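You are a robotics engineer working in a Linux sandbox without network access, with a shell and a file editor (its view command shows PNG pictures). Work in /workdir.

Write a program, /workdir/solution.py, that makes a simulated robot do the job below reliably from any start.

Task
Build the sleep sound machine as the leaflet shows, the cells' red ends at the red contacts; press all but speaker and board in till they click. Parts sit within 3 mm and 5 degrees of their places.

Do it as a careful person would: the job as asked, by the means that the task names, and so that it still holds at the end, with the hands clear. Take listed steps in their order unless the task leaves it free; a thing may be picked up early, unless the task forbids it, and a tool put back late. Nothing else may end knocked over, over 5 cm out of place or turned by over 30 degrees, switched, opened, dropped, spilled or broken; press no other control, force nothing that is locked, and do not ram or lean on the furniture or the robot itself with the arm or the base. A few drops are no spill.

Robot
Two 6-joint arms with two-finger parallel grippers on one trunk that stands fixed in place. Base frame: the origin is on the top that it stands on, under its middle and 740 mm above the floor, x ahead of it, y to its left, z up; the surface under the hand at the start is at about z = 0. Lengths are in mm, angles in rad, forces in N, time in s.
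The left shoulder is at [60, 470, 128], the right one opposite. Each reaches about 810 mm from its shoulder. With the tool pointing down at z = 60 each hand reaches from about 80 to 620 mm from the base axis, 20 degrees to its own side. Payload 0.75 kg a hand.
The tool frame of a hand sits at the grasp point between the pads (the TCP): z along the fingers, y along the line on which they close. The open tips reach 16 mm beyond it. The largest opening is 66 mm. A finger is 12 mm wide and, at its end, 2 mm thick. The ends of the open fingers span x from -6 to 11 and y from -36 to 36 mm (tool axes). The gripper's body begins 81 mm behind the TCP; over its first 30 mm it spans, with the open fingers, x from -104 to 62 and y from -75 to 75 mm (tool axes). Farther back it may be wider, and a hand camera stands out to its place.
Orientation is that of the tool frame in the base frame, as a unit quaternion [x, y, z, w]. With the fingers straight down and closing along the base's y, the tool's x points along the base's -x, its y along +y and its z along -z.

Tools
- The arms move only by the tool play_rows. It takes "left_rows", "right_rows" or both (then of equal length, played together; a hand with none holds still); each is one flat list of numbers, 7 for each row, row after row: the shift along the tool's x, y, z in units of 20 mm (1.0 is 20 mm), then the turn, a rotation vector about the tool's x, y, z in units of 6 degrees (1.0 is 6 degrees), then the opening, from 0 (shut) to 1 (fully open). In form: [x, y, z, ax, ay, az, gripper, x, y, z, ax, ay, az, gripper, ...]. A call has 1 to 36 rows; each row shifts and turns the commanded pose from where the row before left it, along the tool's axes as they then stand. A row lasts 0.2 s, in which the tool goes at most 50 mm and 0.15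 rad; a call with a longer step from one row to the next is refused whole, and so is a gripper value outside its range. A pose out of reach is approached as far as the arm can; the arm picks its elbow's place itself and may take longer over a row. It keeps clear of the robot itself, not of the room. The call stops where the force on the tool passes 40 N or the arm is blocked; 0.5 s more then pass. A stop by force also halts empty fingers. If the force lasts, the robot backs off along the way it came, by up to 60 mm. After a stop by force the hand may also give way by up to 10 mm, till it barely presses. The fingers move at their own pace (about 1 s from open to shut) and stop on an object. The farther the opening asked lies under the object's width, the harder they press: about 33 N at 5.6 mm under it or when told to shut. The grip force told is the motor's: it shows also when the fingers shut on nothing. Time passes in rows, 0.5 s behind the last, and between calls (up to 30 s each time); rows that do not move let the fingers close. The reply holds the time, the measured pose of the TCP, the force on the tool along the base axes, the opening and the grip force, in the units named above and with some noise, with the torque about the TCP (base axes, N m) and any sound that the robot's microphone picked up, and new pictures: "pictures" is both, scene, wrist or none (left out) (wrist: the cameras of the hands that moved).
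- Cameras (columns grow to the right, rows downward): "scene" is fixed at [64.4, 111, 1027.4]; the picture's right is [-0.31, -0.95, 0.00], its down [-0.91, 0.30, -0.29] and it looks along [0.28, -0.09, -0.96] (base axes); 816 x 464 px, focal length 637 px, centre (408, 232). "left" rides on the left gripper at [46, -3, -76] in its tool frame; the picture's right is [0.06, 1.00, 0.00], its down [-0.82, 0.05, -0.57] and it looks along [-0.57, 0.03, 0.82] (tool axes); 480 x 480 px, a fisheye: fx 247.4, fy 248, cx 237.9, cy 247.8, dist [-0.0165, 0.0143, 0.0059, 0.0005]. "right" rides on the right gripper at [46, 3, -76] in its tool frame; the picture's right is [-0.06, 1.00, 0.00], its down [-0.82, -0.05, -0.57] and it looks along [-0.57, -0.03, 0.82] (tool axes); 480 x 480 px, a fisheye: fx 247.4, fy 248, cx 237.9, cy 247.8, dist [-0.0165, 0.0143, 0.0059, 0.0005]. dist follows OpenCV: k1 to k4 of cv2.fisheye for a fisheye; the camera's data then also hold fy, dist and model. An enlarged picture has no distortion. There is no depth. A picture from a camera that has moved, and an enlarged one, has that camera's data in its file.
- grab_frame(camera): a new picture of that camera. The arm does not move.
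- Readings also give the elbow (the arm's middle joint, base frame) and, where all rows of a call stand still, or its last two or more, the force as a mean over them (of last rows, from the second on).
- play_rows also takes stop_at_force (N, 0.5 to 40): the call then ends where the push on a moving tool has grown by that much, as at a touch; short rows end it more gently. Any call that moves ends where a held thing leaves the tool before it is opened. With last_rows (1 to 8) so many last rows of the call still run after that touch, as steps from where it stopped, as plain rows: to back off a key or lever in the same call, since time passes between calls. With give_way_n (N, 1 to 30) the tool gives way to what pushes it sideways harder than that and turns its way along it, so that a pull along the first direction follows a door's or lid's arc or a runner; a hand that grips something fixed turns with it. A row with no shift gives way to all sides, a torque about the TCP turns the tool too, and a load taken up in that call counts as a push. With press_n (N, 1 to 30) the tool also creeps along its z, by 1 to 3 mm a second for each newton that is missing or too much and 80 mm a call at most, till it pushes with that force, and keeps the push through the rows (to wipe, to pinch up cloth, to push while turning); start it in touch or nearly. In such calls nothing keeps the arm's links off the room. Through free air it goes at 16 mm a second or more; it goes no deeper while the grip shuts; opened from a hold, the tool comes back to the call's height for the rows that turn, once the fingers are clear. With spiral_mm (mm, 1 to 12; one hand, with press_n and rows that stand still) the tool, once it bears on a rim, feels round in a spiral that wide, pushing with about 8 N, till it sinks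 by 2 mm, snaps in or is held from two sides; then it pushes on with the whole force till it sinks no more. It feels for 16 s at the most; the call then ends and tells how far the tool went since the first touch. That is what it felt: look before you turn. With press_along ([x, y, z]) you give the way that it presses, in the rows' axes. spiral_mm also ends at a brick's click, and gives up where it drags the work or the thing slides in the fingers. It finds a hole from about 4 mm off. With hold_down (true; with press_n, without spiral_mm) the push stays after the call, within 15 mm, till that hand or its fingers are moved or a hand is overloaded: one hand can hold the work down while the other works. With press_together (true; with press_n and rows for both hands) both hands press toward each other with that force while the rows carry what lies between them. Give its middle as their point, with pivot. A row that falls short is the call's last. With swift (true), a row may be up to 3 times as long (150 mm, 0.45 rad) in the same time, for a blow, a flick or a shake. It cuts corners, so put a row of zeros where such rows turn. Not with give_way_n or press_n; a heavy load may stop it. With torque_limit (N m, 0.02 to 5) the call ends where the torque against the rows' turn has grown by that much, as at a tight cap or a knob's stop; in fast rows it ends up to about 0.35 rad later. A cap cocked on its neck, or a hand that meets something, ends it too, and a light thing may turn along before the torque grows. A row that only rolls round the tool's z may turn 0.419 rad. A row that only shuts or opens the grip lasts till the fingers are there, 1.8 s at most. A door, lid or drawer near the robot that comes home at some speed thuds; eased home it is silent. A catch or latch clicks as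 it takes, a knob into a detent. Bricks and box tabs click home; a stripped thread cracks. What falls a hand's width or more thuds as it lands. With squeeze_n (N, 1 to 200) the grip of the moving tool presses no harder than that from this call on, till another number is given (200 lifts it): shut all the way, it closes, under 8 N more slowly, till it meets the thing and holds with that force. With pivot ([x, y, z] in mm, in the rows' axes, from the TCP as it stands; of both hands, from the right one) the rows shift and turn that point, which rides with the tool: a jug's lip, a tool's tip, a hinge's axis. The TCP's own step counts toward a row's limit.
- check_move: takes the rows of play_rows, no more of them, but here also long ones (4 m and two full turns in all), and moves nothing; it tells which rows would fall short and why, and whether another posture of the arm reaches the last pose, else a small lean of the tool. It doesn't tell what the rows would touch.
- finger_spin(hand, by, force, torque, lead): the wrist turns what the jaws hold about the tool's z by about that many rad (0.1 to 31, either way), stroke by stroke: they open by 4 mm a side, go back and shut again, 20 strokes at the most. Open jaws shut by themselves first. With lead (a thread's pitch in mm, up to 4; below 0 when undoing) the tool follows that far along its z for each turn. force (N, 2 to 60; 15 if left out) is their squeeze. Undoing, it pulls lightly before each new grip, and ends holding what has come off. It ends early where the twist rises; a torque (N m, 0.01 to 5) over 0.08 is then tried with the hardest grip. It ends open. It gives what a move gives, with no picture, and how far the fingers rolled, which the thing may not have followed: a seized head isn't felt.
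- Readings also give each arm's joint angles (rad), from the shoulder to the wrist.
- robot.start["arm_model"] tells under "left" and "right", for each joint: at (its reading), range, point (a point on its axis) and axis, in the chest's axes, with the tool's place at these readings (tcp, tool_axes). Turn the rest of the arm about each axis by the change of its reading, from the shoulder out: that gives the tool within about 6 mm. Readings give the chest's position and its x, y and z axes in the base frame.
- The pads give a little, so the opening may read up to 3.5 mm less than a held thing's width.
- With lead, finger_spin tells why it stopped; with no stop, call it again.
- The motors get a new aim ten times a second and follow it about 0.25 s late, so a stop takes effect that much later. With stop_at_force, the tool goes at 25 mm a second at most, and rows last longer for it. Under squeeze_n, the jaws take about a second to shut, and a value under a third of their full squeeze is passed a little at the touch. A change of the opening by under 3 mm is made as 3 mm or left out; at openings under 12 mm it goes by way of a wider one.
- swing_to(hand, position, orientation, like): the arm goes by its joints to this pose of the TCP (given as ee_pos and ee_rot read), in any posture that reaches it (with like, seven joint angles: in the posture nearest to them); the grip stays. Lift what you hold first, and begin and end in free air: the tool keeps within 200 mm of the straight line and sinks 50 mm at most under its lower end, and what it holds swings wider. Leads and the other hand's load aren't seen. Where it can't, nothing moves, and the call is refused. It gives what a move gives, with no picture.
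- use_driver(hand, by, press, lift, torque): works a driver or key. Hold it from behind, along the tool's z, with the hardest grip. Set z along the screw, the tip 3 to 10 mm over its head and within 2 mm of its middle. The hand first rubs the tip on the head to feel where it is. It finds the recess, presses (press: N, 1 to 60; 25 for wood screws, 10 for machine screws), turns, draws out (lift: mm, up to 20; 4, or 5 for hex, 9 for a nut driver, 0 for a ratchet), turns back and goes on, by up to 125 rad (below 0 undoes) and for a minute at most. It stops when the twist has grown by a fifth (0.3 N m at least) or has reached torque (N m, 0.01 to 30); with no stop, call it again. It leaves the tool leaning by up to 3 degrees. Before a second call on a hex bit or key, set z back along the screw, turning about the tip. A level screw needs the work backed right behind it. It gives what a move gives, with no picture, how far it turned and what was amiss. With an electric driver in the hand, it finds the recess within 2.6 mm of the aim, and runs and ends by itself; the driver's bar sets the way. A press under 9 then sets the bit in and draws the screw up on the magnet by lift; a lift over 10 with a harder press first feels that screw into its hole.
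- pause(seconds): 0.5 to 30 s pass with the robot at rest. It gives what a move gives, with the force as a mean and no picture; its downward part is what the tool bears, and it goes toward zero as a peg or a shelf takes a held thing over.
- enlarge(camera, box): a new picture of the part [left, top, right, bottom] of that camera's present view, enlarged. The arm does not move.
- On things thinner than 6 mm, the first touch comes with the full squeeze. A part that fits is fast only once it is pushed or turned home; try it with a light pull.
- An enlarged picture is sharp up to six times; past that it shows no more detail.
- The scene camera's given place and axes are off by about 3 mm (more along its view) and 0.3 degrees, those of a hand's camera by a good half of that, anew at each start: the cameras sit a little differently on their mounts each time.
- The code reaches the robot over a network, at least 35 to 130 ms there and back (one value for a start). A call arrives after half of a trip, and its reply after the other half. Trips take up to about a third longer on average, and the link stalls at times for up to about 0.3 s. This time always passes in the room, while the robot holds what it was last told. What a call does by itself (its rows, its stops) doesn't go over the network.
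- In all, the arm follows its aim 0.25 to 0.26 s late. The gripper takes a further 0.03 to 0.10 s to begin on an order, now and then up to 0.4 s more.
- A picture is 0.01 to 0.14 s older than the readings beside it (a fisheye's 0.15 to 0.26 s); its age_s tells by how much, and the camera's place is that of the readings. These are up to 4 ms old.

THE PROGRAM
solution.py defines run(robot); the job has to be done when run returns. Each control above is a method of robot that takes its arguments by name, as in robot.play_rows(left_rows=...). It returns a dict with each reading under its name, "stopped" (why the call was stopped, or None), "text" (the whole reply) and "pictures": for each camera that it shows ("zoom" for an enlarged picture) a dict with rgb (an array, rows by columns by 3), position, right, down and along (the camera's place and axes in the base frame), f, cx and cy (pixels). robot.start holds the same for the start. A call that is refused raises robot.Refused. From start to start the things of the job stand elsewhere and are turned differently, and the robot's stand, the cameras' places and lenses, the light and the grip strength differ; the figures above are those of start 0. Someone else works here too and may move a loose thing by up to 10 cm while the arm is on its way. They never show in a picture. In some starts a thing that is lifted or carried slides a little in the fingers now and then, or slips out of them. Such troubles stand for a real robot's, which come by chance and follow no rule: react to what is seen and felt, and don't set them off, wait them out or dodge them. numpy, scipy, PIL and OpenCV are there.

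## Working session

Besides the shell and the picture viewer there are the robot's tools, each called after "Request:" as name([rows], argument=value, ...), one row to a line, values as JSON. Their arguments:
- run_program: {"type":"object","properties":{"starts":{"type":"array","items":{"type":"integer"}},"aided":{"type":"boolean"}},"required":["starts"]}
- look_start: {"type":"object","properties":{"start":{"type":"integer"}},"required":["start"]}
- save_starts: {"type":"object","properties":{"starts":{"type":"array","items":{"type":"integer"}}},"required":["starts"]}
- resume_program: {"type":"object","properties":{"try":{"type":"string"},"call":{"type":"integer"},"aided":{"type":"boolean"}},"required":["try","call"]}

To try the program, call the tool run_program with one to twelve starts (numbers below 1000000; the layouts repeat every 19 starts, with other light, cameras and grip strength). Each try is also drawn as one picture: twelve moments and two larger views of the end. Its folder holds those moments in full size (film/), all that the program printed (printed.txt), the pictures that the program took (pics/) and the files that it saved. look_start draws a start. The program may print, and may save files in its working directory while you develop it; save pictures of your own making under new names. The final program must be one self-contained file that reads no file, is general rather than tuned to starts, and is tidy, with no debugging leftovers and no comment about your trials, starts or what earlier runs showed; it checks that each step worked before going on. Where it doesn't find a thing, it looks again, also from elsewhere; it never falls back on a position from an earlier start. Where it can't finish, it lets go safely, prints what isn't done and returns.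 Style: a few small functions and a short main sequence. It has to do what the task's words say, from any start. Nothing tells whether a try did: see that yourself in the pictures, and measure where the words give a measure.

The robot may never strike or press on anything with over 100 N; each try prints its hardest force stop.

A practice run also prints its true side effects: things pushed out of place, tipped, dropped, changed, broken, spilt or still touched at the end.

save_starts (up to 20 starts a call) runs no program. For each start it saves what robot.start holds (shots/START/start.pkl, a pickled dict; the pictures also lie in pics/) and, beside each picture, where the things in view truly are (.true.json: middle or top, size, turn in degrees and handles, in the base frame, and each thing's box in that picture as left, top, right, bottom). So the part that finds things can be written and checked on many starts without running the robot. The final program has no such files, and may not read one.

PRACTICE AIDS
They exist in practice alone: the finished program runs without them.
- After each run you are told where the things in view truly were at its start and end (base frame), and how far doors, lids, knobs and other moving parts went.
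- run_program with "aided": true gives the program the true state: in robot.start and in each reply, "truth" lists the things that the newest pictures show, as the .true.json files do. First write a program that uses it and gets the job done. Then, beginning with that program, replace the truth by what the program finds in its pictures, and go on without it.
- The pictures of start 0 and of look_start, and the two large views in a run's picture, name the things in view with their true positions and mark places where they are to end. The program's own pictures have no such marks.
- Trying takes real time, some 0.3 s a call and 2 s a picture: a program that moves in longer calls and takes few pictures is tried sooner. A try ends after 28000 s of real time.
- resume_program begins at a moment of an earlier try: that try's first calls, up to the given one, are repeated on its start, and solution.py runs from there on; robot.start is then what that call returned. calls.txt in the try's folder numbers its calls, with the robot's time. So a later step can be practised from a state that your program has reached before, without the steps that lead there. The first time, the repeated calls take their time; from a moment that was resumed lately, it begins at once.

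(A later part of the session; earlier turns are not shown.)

```bash
cd /workdir && cat src/e_job.py
```

```text
# ---------------------------------------------------------------- finding the chassis and the parts

MIDDLE = [(295, 25), (295, 160), (295, -110), (400, 25), (200, 25)]
STATIONS = {'left': [(290, 270), (410, 330), (170, 300), (300, 120), (320, 440), (430, 150)],
            'right': [(290, -230), (130, -290), (410, -290), (300, -80), (300, -400), (-20, -260), (170, -150)]}
CALIBRATION_VIEWS = [(210, 60, 0, 15), (180, 130, -20, 10), (170, 70, 20, 35), (160, 0, -25, 10),
                     (170, -70, -10, 40), (160, -130, 15, 0), (150, -20, 20, 10), (160, 110, 10, -10)]
LIKELY_ERRORS = np.array([1e-5, .005, .005, .05, .05, .07, 1.5, 1.5, 3, .003, .003, .003])


def on_table(point):
    return point[0] < 480 and np.hypot(*point[:2]) > 100


def beside_machine(arm, point):
    return on_table(point) and clearance(CHASSIS[:1], apply(inv(arm.chassis), [[*point[:2], 0]])).min() > 3


def sightings(arm, parts, tilt=0):
    """Yields where the machine seems to be: around its last place first, then all over the middle of the table."""
    for place in ([] if arm.chassis is None else [arm.chassis[:2, 3]]) + MIDDLE:
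        yield from map(levelled, locate(arm.look_around(place), arm.grey, machine(parts), place, 150, on_table, tilt))
    raise Trouble('the chassis is not to be seen')


def view_past_load(arm, chassis, parts):
    """A tool pose over the seat from which much of the machine shows beside the part in the hand."""
    hold, points, choices = arm.hold, apply(chassis, corners(machine(parts).shape)), []
    choose_seat(arm.side, hold, parts, chassis)
    T = at(z=hold.part.hover + 32) @ chassis @ hold.seat @ inv(hold.in_hand)
    picture = arm.cover_hand(Picture(np.zeros((200, 200, 3)), 85, (100, 100), camera_mount(arm.side)), np.eye(4))
    picture.hide(hold.part.shape, hold.in_hand @ hold.part.axes)
    for x, y in product((35, 0, -35, -70), (0, -40, 40, -80, 80)):
        view = within_reach(arm.side, at(*T[:2, :3] @ [x, y, 0]) @ T)
        shown = picture.shows(picture.pixels(inv(view), points)).mean()
        hidden = 100 * over(.7 - shown) + 1000 * over(.3 - shown)
        choices.append((hidden + .3 * np.hypot(x, y) + awkwardness(arm.side, view, OPEN), view))
    return least(choices)[1]


def measure_machine(arm, parts):
    """Measures the machine from close by, and searches for it if it is not where it was. Gives the picture."""
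    whole = machine(parts)
    for tried, pose in enumerate(chain([arm.chassis], sightings(arm, parts))):
        if arm.hold:
            arm.travel(view_past_load(arm, pose, parts))
        else:
            arm.travel(viewpoint(arm.side, pose[:3, 3] + [0, 0, 25], 160, 60, 0, 15), 100)
            arm.set_opening(OPEN)
        picture = arm.look_at(whole, pose, 10)
        for doubt in (5, 5, .7):
            pose, match = measure(picture, whole, levelled(pose), [doubt, doubt, .4, .003, .003, .012 * doubt])
        if match > (.42 if tried else .55):
            arm.chassis = pose
            return picture


def explain_views(arm, views):
    """Sets the errors and the chassis' place that explain the views best. Tells whether they do so well."""
    floor = np.diag(np.square([.2, .2, .2, .002, .002, .001]))
    weights = [np.linalg.inv(np.linalg.cholesky(4 * np.linalg.inv(precision + 1e-3 * np.eye(6)) + floor))
               for *_, precision in views]

    def misfits(x):
        each = [weight @ to_vector(inv(at(*x[12:14], yaw=x[14])) @ arm.camera(reading, x) @ inv(picture.pose) @ pose)
                for (reading, picture, pose, _), weight in zip(views, weights)]
        return np.concatenate(each + [x[:12] / LIKELY_ERRORS])

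    best = least_squares(misfits, np.r_[arm.errors, arm.chassis[:2, 3], yaw_of(arm.chassis)],
                         x_scale=np.r_[LIKELY_ERRORS, 1, 1, .01], loss='soft_l1')
    arm.errors, arm.chassis = best.x[:12], at(*best.x[12:14], yaw=best.x[14])
    note('cal', best.x, np.sqrt((best.fun.reshape(-1, 6) ** 2).mean(1)))  # dev
    return (best.fun.reshape(-1, 6) ** 2).mean(1).max() < 10


def view_from_all_sides(arm, chassis):
    """Takes views of the bare chassis, and learns the arm's errors a little better from each."""
    views = []
    for view in CALIBRATION_VIEWS:
        with suppress(Trouble):
            arm.travel(viewpoint(arm.side, arm.chassis[:3, 3] + [0, 0, 12], *view), 90)
        picture = arm.look_at(chassis, arm.chassis, 25 if len(views) < 2 else 10)
        found = locate(picture, None, chassis, arm.chassis[:2, 3], 30, tilt=.06) if len(views) < 3 else []
        pose, match, precision = max((fit(picture, CHASSIS, pose, spread([1.5, 1.5, 2, .02, .02, .01]))
                                      for pose in found + [arm.chassis]), key=lambda result: result[1])
        if match > .5:
            views.append((arm.reading(), picture, pose, precision))
            if not explain_views(arm, views):
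                return []
    return views


def calibrate(arm, parts):
    """Learns the errors of an arm's joint readings and camera mount, and the table's colour."""
    for _ in range(4):
        arm.errors, views = np.zeros(12), []
        arm.chassis = next(sightings(arm, parts, tilt=.07))
        for reading, picture, _, _ in view_from_all_sides(arm, machine(parts)):
            picture.pose = arm.camera(reading, arm.errors)
            pose, match, precision = fit(picture, CHASSIS, arm.chassis, spread([1, 1, 1, .01, .01, .01]))
            views += [(reading, picture, pose, precision)] if match > .5 else []
            note('fit', picture, 'cal', CHASSIS, arm.chassis, pose, match)  # dev
        if len(views) >= 7 and explain_views(arm, views):
            arm.grey = np.median([chroma_around(picture, machine(parts), pose) for _, picture, pose, _ in views], 0)
            return
    raise Trouble(f'the views of the {arm.side} camera do not agree')


def survey(arm, parts, place):
    """Notes the parts that lie around a place, upright or else fallen over."""
    picture = arm.look_around(place)
    for part in {p.name: p for p in parts if p.side == arm.side and not p.placed}.values():
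        for kind in (part, *part.fallen):
            poses = locate(picture, arm.grey, kind, place, 150, lambda point: beside_machine(arm, point))
            for pose in poses:
                arm.loose = [seen for seen in arm.loose if apart(seen[1], pose) > 12] + [(kind, pose)]
            if poses:
                break
    note('survey', place, arm.loose)  # dev


def find(arm, name, parts):
    """Such a part and where it has been seen: on the machine, else the nearest. If nowhere, it searches on."""
    while not (seen := [(part, pose) for part, pose in arm.loose if part.name == name]):
        if not arm.to_search:
            raise Trouble(f'no {name} is to be seen')
        survey(arm, parts, arm.to_search.pop(0))
    part, pose = min(seen, key=lambda one: (beside_machine(arm, one[1][:3, 3]), one[1][0, 3]))
    arm.loose = [other for other in arm.loose if other[1] is not pose]
    arm.to_search.insert(0, pose[:2, 3])
    return part, pose


# ---------------------------------------------------------------- picking

SLACK = 11


@dataclass
class Hold:
    part: Part
    pads: np.ndarray           # the point between the pads that touches the part, in the tool frame
    in_hand: np.ndarray        # the part's pose in the tool frame
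    width: float
    origin: np.ndarray = None  # the part's pose where it is taken up
    seat: np.ndarray = None    # and on the chassis (a fallen one's on the table), turned as suits the arm
    strain: float = 0          # how awkward the arm is at the seat


def ways_to_hold(part):
    """Yields each grip, with the hand upright or leaning, and how much that counts against it."""
    for pitch in part.leans:
        for point, depth, closing, width in part.grips:
            pads = at(3.3, 0, TIP - depth + 5 * abs(np.sin(pitch * DEG)))
            for roll in (0, -8, 8) if part.shape is CELL else (0,):
                for flip in (0, 180) if part.period else (0,):
                    R = about(2, (closing + flip) * DEG) @ about(1, np.pi + pitch * DEG) @ about(0, roll * DEG)
                    cost = .35 * abs(pitch) + .6 * abs(roll) + 5 * (point[2] - part.grips[0][0][2])
                    yield cost, Hold(part, pads, pads @ inv(frame(R, point)), width)


def turns(pose, period):
    return [pose @ at(yaw=angle * DEG) for angle in range(0, 360, period or 15)]


def handiest(side, hold, poses, rise, obstacles):
    """How awkward the least awkward of these poses of the part is, and that pose."""
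    def cost(pose):
        T, opening = pose @ inv(hold.in_hand), min(hold.width + SLACK, OPEN)
        return (awkwardness(side, T, opening, obstacles) + awkwardness(side, at(z=rise) @ T, opening)
                + .01 * abs(joints(side, T)[5]))

    return least((cost(pose), pose) for pose in poses)


def choose_seat(side, hold, parts, chassis):
    part, built = hold.part, [(machine(parts).shape, chassis)]
    hold.strain, seat = handiest(side, hold, turns(chassis @ part.seat, part.period), part.hover + 25, built)
    hold.seat = inv(chassis) @ seat


def plan_hold(arm, part, pose, parts, chassis):
    """The grip that best suits both the place where the part lies and the one where it is to go."""
    near = [(p.shape, T @ p.axes) for p, T in arm.loose if apart(T, pose) < 160] + [(SNAG, T) for T in arm.snags]
    best = (np.inf, None)
    for cost, hold in ways_to_hold(part):
        if cost < best[0]:
            to_take, hold.origin = handiest(arm.side, hold, turns(pose, part.period), 30, near)
            if part.turn is None:
                choose_seat(arm.side, hold, parts, chassis)
            else:
                righted = [T @ part.turn for T in turns(at(*pose[:3, 3]), 0)]
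                hold.strain, hold.seat = handiest(arm.side, hold, righted, 40, near)
            best = least([best, (cost + to_take + hold.strain, hold)])
    note('plan', part.name, best[0], best[1])  # dev
    return best[1]


def approach(arm, name, parts):
    """Brings the hand over such a part, makes sure that it is still there, and gives the grip for it."""
    for _ in range(8):
        part, pose = find(arm, name, parts)
        hold, arm.opening = plan_hold(arm, part, pose, parts, arm.chassis), OPEN
        if not beside_machine(arm, pose[:3, 3]):
            return hold
        arm.travel(within_reach(arm.side, hold.origin @ inv(hold.in_hand) @ at(z=-75)))
        found = locate(arm.look_at(part, pose, 30), arm.grey, part, pose[:2, 3], 25, leeway=.2)
        if found:
            return plan_hold(arm, part, min(found, key=lambda T: apart(T, pose)), parts, arm.chassis)
    raise Trouble(f'no {name} is where it seemed to be')


def check_grip(arm, hold):
    if not .8 * hold.width - 1 < arm.width() < hold.width + .7:
        raise Trouble(f'the fingers are {arm.width()} mm apart on the {hold.part.name}')


def grasp(arm, hold):
    """Measures a part from close above and closes the fingers on it."""
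    part, tool = hold.part, inv(hold.in_hand)
    arm.opening = min(hold.width + SLACK, OPEN)
    hover = 8 + apply(part.axes, corners(part.shape))[:, 2].max() - apply(tool, [0, 0, TIP])[2]
    arm.travel(hold.origin @ at(z=hover + 14) @ tool, 85)
    sigmas = [1, 1, .2 + 12 * part.tilt, part.tilt / 3, part.tilt / 3, .03 if part.period else 1e-3]
    pose, match = measure(arm.look_at(part, hold.origin, 6), part, hold.origin, sigmas)
    if match < .16:
        raise Trouble(f'the {part.name} is no longer under the hand')
    arm.settle(pose @ at(z=hover) @ tool, pose[:3, 2], (.8, .5))
    arm.descend(pose @ at(z=hover) @ tool, pose[:3, 2], hover)
    note('grasp', arm.pose()[:3, 3] - (pose @ tool)[:3, 3])  # dev
    centred = hold.in_hand[1, 3]
    hold.origin, hold.in_hand = pose, inv(arm.pose()) @ pose
    hold.in_hand[1, 3] = centred
    arm.set_opening(0)
    note('width', arm.width())  # dev
    if arm.width() >= hold.width + .7:
        arm.snags += [levelled(arm.pose() @ at(3.3, y * (hold.width + SLACK) / 2, TIP)) for y in BOTH]
    check_grip(arm, hold)


def measure_in_hand(arm, hold, way=UP, swing=.08):
    """Measures how the part sits in the fingers, also if it has slid some way or swung. Tells whether it shows."""
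    check_grip(arm, hold)
    before, pads = arm.pose() @ hold.in_hand, inv(hold.in_hand) @ hold.pads
    picture = arm.look_at(hold.part, before, 10)
    slid, _ = measure(picture.shrunk(before[:3, 3], 3), hold.part, before, [.5, .3, .4, .01, swing, .02], pads, 4 * way)
    (pose, match), (other, other_match) = [measure(picture, hold.part, T, [.5, .3, .4, .008, .015, .01], pads)
                                           for T in (before, slid)]
    note('slid', match, other_match, to_vector(inv(pads) @ inv(before) @ other @ pads))  # dev
    if other_match > 1.1 * match + .03:
        pose, match = other, other_match
    note('held', to_vector(inv(pads) @ inv(before) @ pose @ pads), match)  # dev
    hold.in_hand = inv(arm.pose()) @ pose
    return match > .23


def lift(arm, hold):
    if not measure_in_hand(arm, hold, np.cross(arm.pose()[:3, 1], UP), .02):
        raise Trouble('it does not sit in the fingers as it should')
    arm.hold = hold
    arm.move(hold.origin @ at(z=40) @ inv(hold.in_hand), 5)
    measure_in_hand(arm, hold)


def release(arm):
    arm.set_opening(arm.width() + SLACK)
    arm.hold = None
    arm.move(at(z=48) @ arm.pose(), 4)


def set_down(arm, pose):
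    """Lowers what the hand holds toward this pose, till it bears on something."""
    T = pose @ inv(arm.hold.in_hand)
    arm.travel(at(z=40) @ T, 115 if apart(arm.aim(), T) > 20 else 0)
    for height in range(30, -10, -4):
        arm.move(at(z=height) @ T, 2)
        if arm.height_over(T) > height + 5:
            break
    arm.bear(T, 2)


def turn_over(arm, hold):
    """Takes up a part that has fallen over and puts it down the better way up."""
    grasp(arm, hold)
    lift(arm, hold)
    set_down(arm, hold.seat)
    release(arm)


def let_go(arm):
    """Puts back what the hand still holds, or notes where it was lost, and rises."""
    with suppress(Trouble):
        if arm.hold and arm.width() > 3:
            set_down(arm, arm.hold.origin)
        elif arm.hold:
            arm.to_search.insert(0, arm.pose()[:2, 3])
    with suppress(Trouble):
        release(arm)


# ---------------------------------------------------------------- fitting

NUDGES = [(0, 0), (0, 0), (1.2, 0), (-1.2, 0), (0, 1.2), (0, -1.2), (1.5, 1.5), (-1.5, -1.5), (1.5, -1.5), (-1.5, 1.5)]


def line_up(arm, parts):
    """Measures machine and part anew and hovers over the seat. Gives the tool's pose with the part home."""
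    hold = arm.hold
    measure_machine(arm, parts)
    measure_in_hand(arm, hold)
    arm.settle(at(z=hold.part.hover) @ arm.chassis @ hold.seat @ inv(hold.in_hand), UP)
    if not measure_in_hand(arm, hold):
        raise Trouble('it no longer sits in the fingers as it should')
    return arm.chassis @ hold.seat @ inv(hold.in_hand)


def looks_seated(arm, gap):
    """Whether the held part is within this gap of its seat, and has not just been pushed up in the fingers."""
    measure_in_hand(arm, arm.hold)
    off = (arm.pose() @ arm.hold.in_hand - arm.chassis @ arm.hold.seat)[:3, 3]
    note('off', off)  # dev
    return np.hypot(*off[:2]) < 5 and off[2] < gap


def press(arm, T, firm, most):
    """Pushes down at T ever harder: with `firm` newtons at least, and on till the part has clicked."""
    for force in range(8, most + 1, 4):
        if not arm.bear(T, force) or (force >= firm and arm.clicked):
            break
    arm.bear(T, 1)


def insert(arm, parts):
    """Lowers the held part into its seat and presses it in. If it stands on a rim, it tries again a little aside."""
    part = arm.hold.part
    for nudge in NUDGES:
        T = at(*nudge) @ line_up(arm, parts)
        arm.descend(at(z=part.hover) @ T, UP, part.hover - part.catch + 1.5)
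        note('push', 0, arm, T)  # dev
        arm.bear(T, 4)
        if arm.clicked or arm.height_over(T) < part.proud or looks_seated(arm, part.proud):
            if part.catch:
                press(arm, T, 12, 32)
            if arm.clicked or looks_seated(arm, part.catch + 1.5 if part.catch else part.proud):
                return
        arm.move(at(z=part.hover + 15) @ T)
    raise Trouble(f'the {part.name} does not go into its seat')


def press_with_fingertips(arm, part, point, parts):
    spot, built = apply(arm.chassis @ part.seat, point), [(machine(parts).shape, at(z=-4) @ arm.chassis)]
    choices = []
    for pitch, yaw in product(range(-24, 25, 8), range(0, 360, 15)):
        T = frame(about(2, yaw * DEG) @ about(1, np.pi + pitch * DEG), spot) @ at(5 * np.sign(pitch) - 3.3, 0, -TIP)
        choices.append((abs(pitch) + awkwardness(arm.side, T, 0, built) + abs(joints(arm.side, T)[5]), T))
    T, arm.opening = least(choices)[1], 0
    arm.travel(at(z=45) @ T, 100)
    arm.settle(at(z=12) @ T, UP, (.7,))
    arm.descend(at(z=12) @ T, UP, 12)
    press(arm, T, 20, 48)
    arm.move(at(z=35) @ T)


def inspect(arm, part, parts):
    """Looks at a part that has been let go in its seat. Gives its pose, or None if it does not show there."""
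    picture = measure_machine(arm, parts)
    seat = arm.chassis @ part.seat
    pose, match = measure(picture, part, seat, [1.5, 1.5, 2, .03, .03, .03 if part.period else 1e-3])
    note('seated', part.name, to_vector(inv(seat) @ pose), match)  # dev
    return pose if match > .45 else None


def finish(arm, part, parts):
    """Presses a placed part home with the fingertips where that is needed, and checks it."""
    pose = inspect(arm, part, parts)
    if part.shape is CELL or (part.catch and not arm.clicked and pose is not None):
        for point in part.presses:
            press_with_fingertips(arm, part, point, parts)
        pose = inspect(arm, part, parts)
    off = np.full(6, np.inf) if pose is None else to_vector(inv(arm.chassis @ part.seat) @ pose)
    in_place = np.linalg.norm(off[:3]) < 2.5 and np.linalg.norm(off[3:]) < 4 * DEG
    part.placed = part.home = arm.clicked if part.catch else in_place
    if not part.home:
        arm.loose += [] if pose is None else [(part, pose)]
        raise Trouble('it is not home')


def bring_closer(arms, hold, parts):
    """The other hand slides the machine toward the one that cannot reach a seat."""
    arm, (helper,) = arms[hold.part.side], [a for a in arms.values() if a.side != hold.part.side]
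    way = (shoulder(arm.side) - arm.chassis[:3, 3])[:2]
    for distance in range(10, 160, 3):
        shift = at(*way * distance / np.linalg.norm(way))
        if plan_hold(arm, hold.part, hold.origin, parts, shift @ arm.chassis).strain < 25:
            break
    arm.park()
    measure_machine(helper, parts)
    with suppress(Trouble):
        grasp(helper, plan_hold(helper, machine(parts), helper.chassis, parts, helper.chassis))
        goal = shift @ helper.pose()
        for share in (1, .7, .7, .7):
            helper.move(at(*share * (goal - helper.pose())[:2, 3], 2 * (share == 1)) @ helper.aim(), 2)
            note('slide', (goal - helper.pose())[:3, 3])  # dev
        helper.bear(helper.pose(), 4)
    release(helper)
    take_over(arms, arm.side, parts)


def mount(arms, part, parts):
    """Fits one part. Whatever goes wrong, it lets go, looks again and goes on from what it sees."""
    arm = arms[part.side]
    arm.clicked, arm.to_search = False, []
    for _ in range(9):
        arm.to_search += STATIONS[arm.side] * (not arm.to_search)
        try:
            if not part.placed:
                hold = approach(arm, part.name, parts)
                if hold.part in part.fallen:
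                    turn_over(arm, hold)
                    continue
                if hold.strain > 60:
                    bring_closer(arms, hold, parts)
                    continue
                grasp(arm, hold)
                lift(arm, hold)
                insert(arm, parts)
                part.placed = True
                release(arm)
            return finish(arm, part, parts)
        except Trouble as why:
            print(f'{part.name}: {why}')
            let_go(arm)
    raise Trouble(f'the {part.name} could not be fitted')


def take_over(arms, side, parts):
    """One arm makes room, and the other one finds the machine."""
    for arm in arms.values():
        if arm.side != side:
            arm.park()
    (calibrate if arms[side].grey is None else measure_machine)(arms[side], parts)


def build(arms, parts):
    if arms['left'].grey is None:  # dev
        take_over(arms, 'right', parts)  # dev
        take_over(arms, 'left', parts)  # dev
    take_over(arms, 'right', parts)  # final
    take_over(arms, 'left', parts)  # final
    for part in parts:
        if part.placed:  # dev
            continue  # dev
        note('state', arms, parts)  # dev
        if part.shape is COVER:
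            take_over(arms, 'right', parts)
        mount(arms, part, parts)


def run(robot):
    parts, arms = parts_in_order(), {side: Arm(robot, side) for side in SIDES}  # final
    parts, arms = note('resume') or (parts_in_order(), {side: Arm(robot, side) for side in SIDES})  # dev
    try:
        build(arms, parts)
        print('The sleep sound machine is built.')
    except (Trouble, robot.Refused) as why:
        print(f'Stopped: {why}. Not fitted:', ', '.join(part.name for part in parts if not part.home))
    for arm in arms.values():
        with suppress(Trouble, robot.Refused):
            if arm.hold:
                let_go(arm)
            arm.park()
```

```bash
cd /workdir && cat src/a_geometry.py src/b_parts.py
```

```text
"""Builds the sleep sound machine with two arms, guided by their hand cameras.

Each arm first learns the errors of its joint readings from several views of the chassis. Every part
is then found by its colour, measured by the edges of its shape, picked, measured again in the
fingers, lowered into its seat and pressed till it clicks. Poses are 4 x 4 matrices, lengths in mm.
"""
import re
from contextlib import suppress
from dataclasses import dataclass, field, replace
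from functools import cache
from itertools import chain, product

import cv2
import numpy as np
from scipy import fft
from scipy.optimize import least_squares
from scipy.spatial.transform import Rotation

DEG = np.pi / 180
BOTH = (-1, 1)
UP = np.array([0, 0, 1.])
SIDES = {'left': 1, 'right': -1}
note = lambda *a, **k: None  # dev


class Trouble(Exception):
    """A step did not work."""


# ---------------------------------------------------------------- poses

def frame(R=np.eye(3), p=(0, 0, 0)):
    T = np.eye(4)
    T[:3, :3], T[:3, 3] = R, p
    return T


def about(axis, angle):
    """The turn about x, y or z (0, 1, 2)."""
    R, i, j = np.eye(3), (axis + 1) % 3, (axis + 2) % 3
    R[i, i] = R[j, j] = np.cos(angle)
    R[j, i], R[i, j] = np.sin(angle), -np.sin(angle)
    return R


def at(x=0, y=0, z=0, yaw=0):
    return frame(about(2, yaw), (x, y, z))


def inv(T):
    return frame(T[:3, :3].T, -T[:3, :3].T @ T[:3, 3])


def apply(T, points):
    return np.asarray(points, float) @ T[:3, :3].T + T[:3, 3]


def to_vector(T):
    return np.r_[T[:3, 3], Rotation.from_matrix(T[:3, :3]).as_rotvec()]


def to_pose(v):
    return frame(Rotation.from_rotvec(v[3:]).as_matrix(), v[:3])


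def blend(A, B, t):
    return A @ to_pose(to_vector(inv(A) @ B) * t)


def yaw_of(T):
    return np.arctan2(T[1, 0], T[0, 0])


def levelled(T):
    return at(*T[:2, 3], yaw=yaw_of(T))


def apart(A, B):
    return np.linalg.norm(A[:2, 3] - B[:2, 3])


def over(v):
    return np.maximum(v, 0)


def least(choices):
    """The choice whose first item, its cost, is the least."""
    return min(choices, key=lambda choice: choice[0])


def spread(sigmas, F=np.eye(4)):
    """The covariance of a pose whose errors are `sigmas` along and about the axes of its frame F."""
    R, p = F[:3, :3], F[:3, 3]
    root = np.block([[R, np.cross(p, R.T).T], [0 * R, R]]) * sigmas
    return root @ root.T


# ---------------------------------------------------------------- the arms' build

ELBOW_OFFSET, LINK, HAND, TIP = 59.55, 300, 199.65, 16
STIFFNESS = np.array([400, 380, 200, 80, 80, 80]) * 1e3
ROW_UNIT = np.array([20] * 3 + [6 * DEG] * 3)
OPEN = 66


def shoulder(side):
    return np.array([60, 470. * SIDES[side], 128])


def forward(side, q):
    """The tool's pose at these joint angles, and how its position moves with each joint."""
    s, R, p, axes, pivots = SIDES[side], np.eye(3), shoulder(side), [], []
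    links = [(0, 0, 0), (ELBOW_OFFSET, 0, LINK), (0, 0, LINK), (0, 0, 0), (0, 0, 0), (0, 0, HAND)]
    for angle, axis, link in zip(q, (2, 1, 1, 2, 1, 2), links):
        sign = -s if axis == 2 else 1
        axes.append(sign * R[:, axis])
        pivots.append(p)
        R = R @ about(axis, sign * angle)
        p = p + R @ link
    return frame(R, p), np.cross(axes, p - pivots)


def wrist(side, T):
    return T[:3, 3] - HAND * T[:3, 2] - shoulder(side)


def joints(side, T):
    s, w, upper = SIDES[side], wrist(side, T), np.hypot(ELBOW_OFFSET, LINK)
    heading, out, far = np.arctan2(w[1], w[0]), np.hypot(w[0], w[1]), np.linalg.norm(w)
    lean = np.arctan2(out, w[2]) - np.arccos(np.clip((upper**2 + far**2 - LINK**2) / (2 * upper * far), -1, 1))
    fore = np.arctan2(out - upper * np.sin(lean), w[2] - upper * np.cos(lean))
    lift = lean - np.arctan2(ELBOW_OFFSET, LINK)
    M = (about(2, heading) @ about(1, fore)).T @ T[:3, :3]
    return np.array([-s * heading, lift, fore - lift, -s * np.arctan2(M[1, 2], M[0, 2]),
                     np.arccos(np.clip(M[2, 2], -1, 1)), -s * np.arctan2(M[2, 1], -M[2, 0])])


@cache
def camera_mount(side):
    s = SIDES[side]
    R = Rotation.align_vectors([[.0603 * s, .9982, 0], [-.5736, .0346 * s, .8184]], [[1, 0, 0], [0, 0, 1]])[0]
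    return frame(R.as_matrix(), [46.3, -2.75 * s, -75.6])


def hand_points(opening):
    """Points on the hand's outside in the tool frame: 24 on the fingers' ends, then the rest."""
    ends = [[x, y * (opening / 2 + thick * k), z] for y in BOTH for k in (0, 1)
            for z, thick, xs in ((TIP, 2, (-2.7, 9.3)), (4, 6.5, (-4.5, 12)), (-10, 12, (-6, 15))) for x in xs]
    roots = [[x, y * (opening / 2 + 25), -40] for x in (-14, 22) for y in BOTH]
    body = [[x, y, z] for x in (-104, -60, -20, 20, 62) for y in (-75, -38, 0, 38, 75) for z in (-81, -111)]
    return np.array(ends + roots + body)


def awkwardness(side, T, opening, obstacles=()):
    """How bad a tool pose is: far reach, elbow out, joints near their stops, the hand close to things."""
    q, reach, P = joints(side, T), np.linalg.norm(wrist(side, T)), apply(T, hand_points(opening))
    elbow = (25 - LINK * np.sin(q[1])) * abs(np.sin(q[0])) + 50 * abs(np.cos(q[0]))
    cost = .15 * over(reach - 560) + 10 * over(reach - 592) + .3 * over(elbow - 70) + 2 * over(elbow - 105)
    cost += 1e3 * over([abs(q[3]) - 2.75, abs(q[5]) - 2.75, q[4] - 2.05, .35 - q[4], q[2] - 2.9]).sum()
    cost += 3 * over(80 - np.hypot(*P.T[:2]).min()) + 1.5 * over(118 - np.hypot(*(P - shoulder(side)).T[:2]).min())
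    cost += .2 * over(P[:, 0].max() - 460) + 5 * over(25 - P[24:, 2].min())
    return cost + sum(over(4 - clearance(shape, apply(inv(X), P)).min()) ** 2 for shape, X in obstacles)


# ---------------------------------------------------------------- the parts

PLAIN, DARK, RED, GREEN, PURPLE, CREAM, BLUE, TEAL, ORANGE = range(9)
# How a surface of each colour differs from a plain one in log red, green and blue, where that is sure.
CONTRAST = np.array([[0, 0, 0], [-1, -1, -1], [1.2, -.6, -.6], [-.9, .9, 0], [.2, -.9, .7],
                     [0, 0, 0], [0, 0, 0], [-.9, .45, .45], [1.1, 0, -1.1]])
# Each colour's direction in (log red / green, log blue / green) from the table's grey, and its least strength.
HUES = {RED: (1, 0, .3), GREEN: (-.87, -.5, .07), PURPLE: (.5, .87, .25), CREAM: (.65, -.76, .035),
        BLUE: (-.74, .67, .24), TEAL: (-1, -.06, .2), ORANGE: (.73, -.68, .25)}
AROUND = np.array([[np.cos(a), np.sin(a)] for a in (np.arange(180) + .5) * 2 * DEG])


def block(x, y, half_x, half_y, bottom, top, colour, corner=0, bevel=0, rounded=False):
    """An upright solid. A shape is an array of these; one without height is a mark or a hole."""
    return [x, y, half_x, half_y, corner, bottom, top, colour, bevel, rounded]


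def disc(x, y, radius, bottom, top, colour, bevel=0):
    return block(x, y, radius, radius, bottom, top, colour, radius, bevel)


def outline(solid):
    return solid[:2] + np.sign(AROUND) * (solid[2:4] - solid[4]) + solid[4] * AROUND


def corners(shape, margin=0):
    return np.array([[*p, z] for s in shape for p in (outline(s) + margin * AROUND)[7::15] for z in s[5:7]])


def clearance(shape, points):
    middle = np.c_[shape[:, :2], shape[:, 5:7].mean(1)]
    d = np.abs(points[:, None] - middle) - np.c_[shape[:, 2:4] - shape[:, 4:5], shape[:, 6] - middle[:, 2]]
    return np.maximum(np.linalg.norm(over(d[..., :2]), axis=2) - shape[:, 4], d[..., 2])


def moved(shape, T):
    return shape + np.r_[T[:2, 3], 0, 0, 0, T[2, 3], T[2, 3], 0, 0, 0]


CHASSIS = np.array([
    block(0, 0, 80, 29, 0, 5.56, DARK, 9), block(0, 0, 76.6, 25.6, 5.56, 9.65, DARK, 5.8, 1.2, True),
    disc(-50, 0, 16, 9.65, 21, DARK), disc(-50, 0, 13.9, 21, 21, DARK),
    *[disc(x, 17 * s, 4, 9.65, 26, DARK) for x in (-12, 68) for s in BOTH],
    *[disc(x, -17, 2, 26, 31.5, DARK) for x in (-12, 68)],
    *[block(x, y * s, 2.8, 1.34, 9.65, 16.7, DARK) for x in (9, 47) for y in (4, 22) for s in BOTH],
    *[block(x, 13 * s, 1.5, 5, 9.65, 22.3, colour) for x, colour in ((.55, DARK), (55.9, RED)) for s in BOTH],
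    *[block(38.9, 13 * s, *half, 9.65, 9.65, RED) for half in ((3.95, .96), (.96, 3.95)) for s in BOTH]])
CELL = np.array([disc(0, 0, 6.9, -25, 12.15, PURPLE), disc(0, 0, 6.9, 12.15, 23.95, RED)])
SPEAKER = np.array([disc(0, 0, 22.5, 20.7, 29.7, PLAIN), disc(0, 0, 20.35, 29.7, 29.7, DARK)])
SPEAKER_SIDE = np.vstack([SPEAKER, disc(0, 0, 13, 1.5, 12, PLAIN)])
SPEAKER_BACK = np.array([disc(0, 0, 22.5, 0, 18, DARK, 9), disc(0, 0, 13, 18, 29.7, DARK, 1.7)])
SHAFTS = np.array([disc(-35, 0, 2, 7, 22.6, PLAIN), *[disc(x, -10, 3, 7, 26.4, PLAIN) for x in (-8, 28)]])
BOARD = np.array([
    block(0, 0, 46, 23, 0, 0, GREEN), *[disc(40 * s, -17, 2.4, 0, 0, PLAIN) for s in BOTH], *SHAFTS,
    block(-35, 0, 3.9, 3.9, 0, 7, DARK), *[block(x, -10, 5.9, 5.9, 0, 7, PLAIN) for x in (-8, 28)],
    block(10, 15, 13.4, 4.95, 0, 8, DARK, 3.7), block(-20, 12, 6, 4, 0, 1.5, DARK), disc(32, 8, 3, 0, 8.3, DARK)])
COVER = np.array([
    block(0, 0, 79.9, 28.9, 0, 37.4, CREAM, 9, 1.84, True), block(38, 15, 14, 5.5, 37.4, 37.4, DARK),
    disc(-50, 0, 22.55, 37.4, 40.8, CREAM), disc(-50, 0, 19.15, 40.8, 40.8, PLAIN),
    disc(-7, 0, 3.5, 37.4, 37.4, DARK), *[disc(x, -10, 4.6, 37.4, 37.4, DARK) for x in (20, 56)]])
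GRILLE = np.array([disc(0, 0, 23.5, 5.7, 15, BLUE, 2.3)])
CARTRIDGE = np.array([block(0, 0, 13, 4.5, 8.4, 37, TEAL, 1.8, 1)])
BUTTON = np.array([disc(0, 0, 7, 0, 13, ORANGE, 1)])
KNOB = np.array([disc(0, 0, 10.87, 0, 15.85, DARK, .92)])
SNAG = np.array([disc(0, 0, 9, 0, 12, PLAIN)])  # what a finger may have caught on: a piece of a tray's rim


@dataclass(eq=False)
class Part:
    name: str
    shape: np.ndarray
    colours: list            # what it is found by
    least_match: float       # below this a sighting is not trusted
    grips: list              # each: point, how far the tips pass it, direction of closing, width
    side: str = None         # the hand that fits it
    seat: np.ndarray = field(default_factory=frame)  # its place on the chassis
    hover: float = 0         # the height over the seat at which it is lined up,
    proud: float = 0         # above which it stands on a rim,
    catch: float = 0         # and at which its catch holds it up till it is pressed; 0 if it has none
    presses: list = ()       # where fingertips can press it home
    period: int = 360        # degrees after which it looks the same; 0 if it is round
    rests_at: float = 0      # its origin over the surface that it lies on
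    tilt: float = .004       # how far from level it may lie
    axes: np.ndarray = field(default_factory=frame)  # of its shape
    leans: tuple = (0, -8, 8, -16, 16, -24, 24, -32, 32)  # degrees by which the hand may lean to take it
    fallen: tuple = ()       # what it is like when it has fallen over, as further parts;
    turn: np.ndarray = None  # each with the pose, from where it lies, in which it is to be put down again
    placed: bool = False     # it has been let go in its seat,
    home: bool = False       # and checked there


def fallen_speakers(speaker):
    """From its side it is stood on its foot; from its face it is turned so far that it settles on its side."""
    tipped = frame(about(1, 61 * DEG)) @ at(z=-29.7)
    on_side = replace(speaker, shape=SPEAKER_SIDE, least_match=1.2, grips=[((-4, 0, -2), 10, 0, 45)], period=360,
                      rests_at=24, tilt=.12, axes=tipped, leans=(-24, 24, -32, 32), turn=at(z=-24) @ inv(tipped))
    on_face = replace(speaker, shape=SPEAKER_BACK, least_match=1.2, grips=[((0, 0, 24), 4, 0, 26)], tilt=.15,
                      leans=(-37, 37), turn=frame(about(1, 74 * DEG), (0, 0, 21.6)))
    return on_side, on_face


def parts_in_order():
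    """The leaflet's steps."""
    cells = [Part('cell', CELL, [PURPLE, RED], 1.1, [((0, 0, 0), 3.5, 0, 14)], 'left', at(28, y, 16.7), 17, 8, 3,
                  [(-14, 0, 7), (14, 0, 7)], rests_at=7, axes=frame(about(1, np.pi / 2))) for y in (13, -13)]
    speaker = Part('speaker', SPEAKER, [DARK], 1.6, [((0, 0, 26), 15, 0, 45)], 'left', at(-50, 0, 9.65), 16, 4,
                   period=0)
    speaker.fallen = fallen_speakers(speaker)
    board = Part('board', BOARD, [GREEN], 1, [((-8, -10, 4.5), 2.5, closing, 11.8) for closing in (0, 90)],
                 'left', at(28, 0, 27.6), 12, 3, rests_at=10, tilt=.13)
    cover = Part('cover', COVER, [CREAM], 1.35, [((0, 0, 26), 10, 0, 58)], 'right', at(0, 0, 5.56), 36, 8, 2.5,
                 [(-17, 0, 37.4), (38, -3, 37.4)])
    grille = Part('grille', GRILLE, [BLUE], .95, [((0, 0, 10), 4.5, 0, 47)], 'right', at(-50, 0, 40.7), 11, 4.5, 2,
                  [(0, 0, 15)], period=0)
    cartridge = Part('cartridge', CARTRIDGE, [TEAL], 1, [((0, 0, 27), 8, 0, 9), ((0, 0, 27), 8, 90, 26)],
                     'right', at(38, 15, 28.8), 19, 10, 4, [(0, 0, 37)], period=180, rests_at=.5)
    button = Part('button', BUTTON, [ORANGE], 1.1, [((0, 0, 9), 4.5, 0, 14)], 'right', at(-7, 0, 43.2), 12, 5, 2,
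                  [(0, 0, 13)], period=0)
    knobs = [Part('knob', KNOB, [DARK], 1.35, [((0, 0, z), 4, 0, 21.7) for z in (10, 13)], 'right', at(x, -10, 44),
                  15, 7, 1.5, [(0, 0, 16)], period=0) for x in (20, 56)]
    return [*cells, speaker, board, cover, grille, cartridge, button, *knobs]


def machine(parts):
    """The chassis with what has been placed on it so far, as one part."""
    placed = [p for p in parts if p.placed and p.shape is not CELL]
    shape, colours = CHASSIS, [DARK] + [GREEN for p in placed if p.shape is BOARD]
    if any(p.shape is COVER for p in placed):
        _, board, *placed = placed
        shafts = moved(SHAFTS, board.seat)
        shafts[:, 5] = placed[0].seat[2, 3] + COVER[0, 6]
        shape, colours = np.vstack([CHASSIS[:1], shafts]), [CREAM] + [BLUE for p in placed if p.shape is GRILLE]
    shape = np.vstack([shape] + [moved(p.shape, p.seat) for p in placed])
    return Part('chassis', shape, colours, .9 if placed else 1.2, [((0, 0, 6), 3.5, 0, 58)])
```

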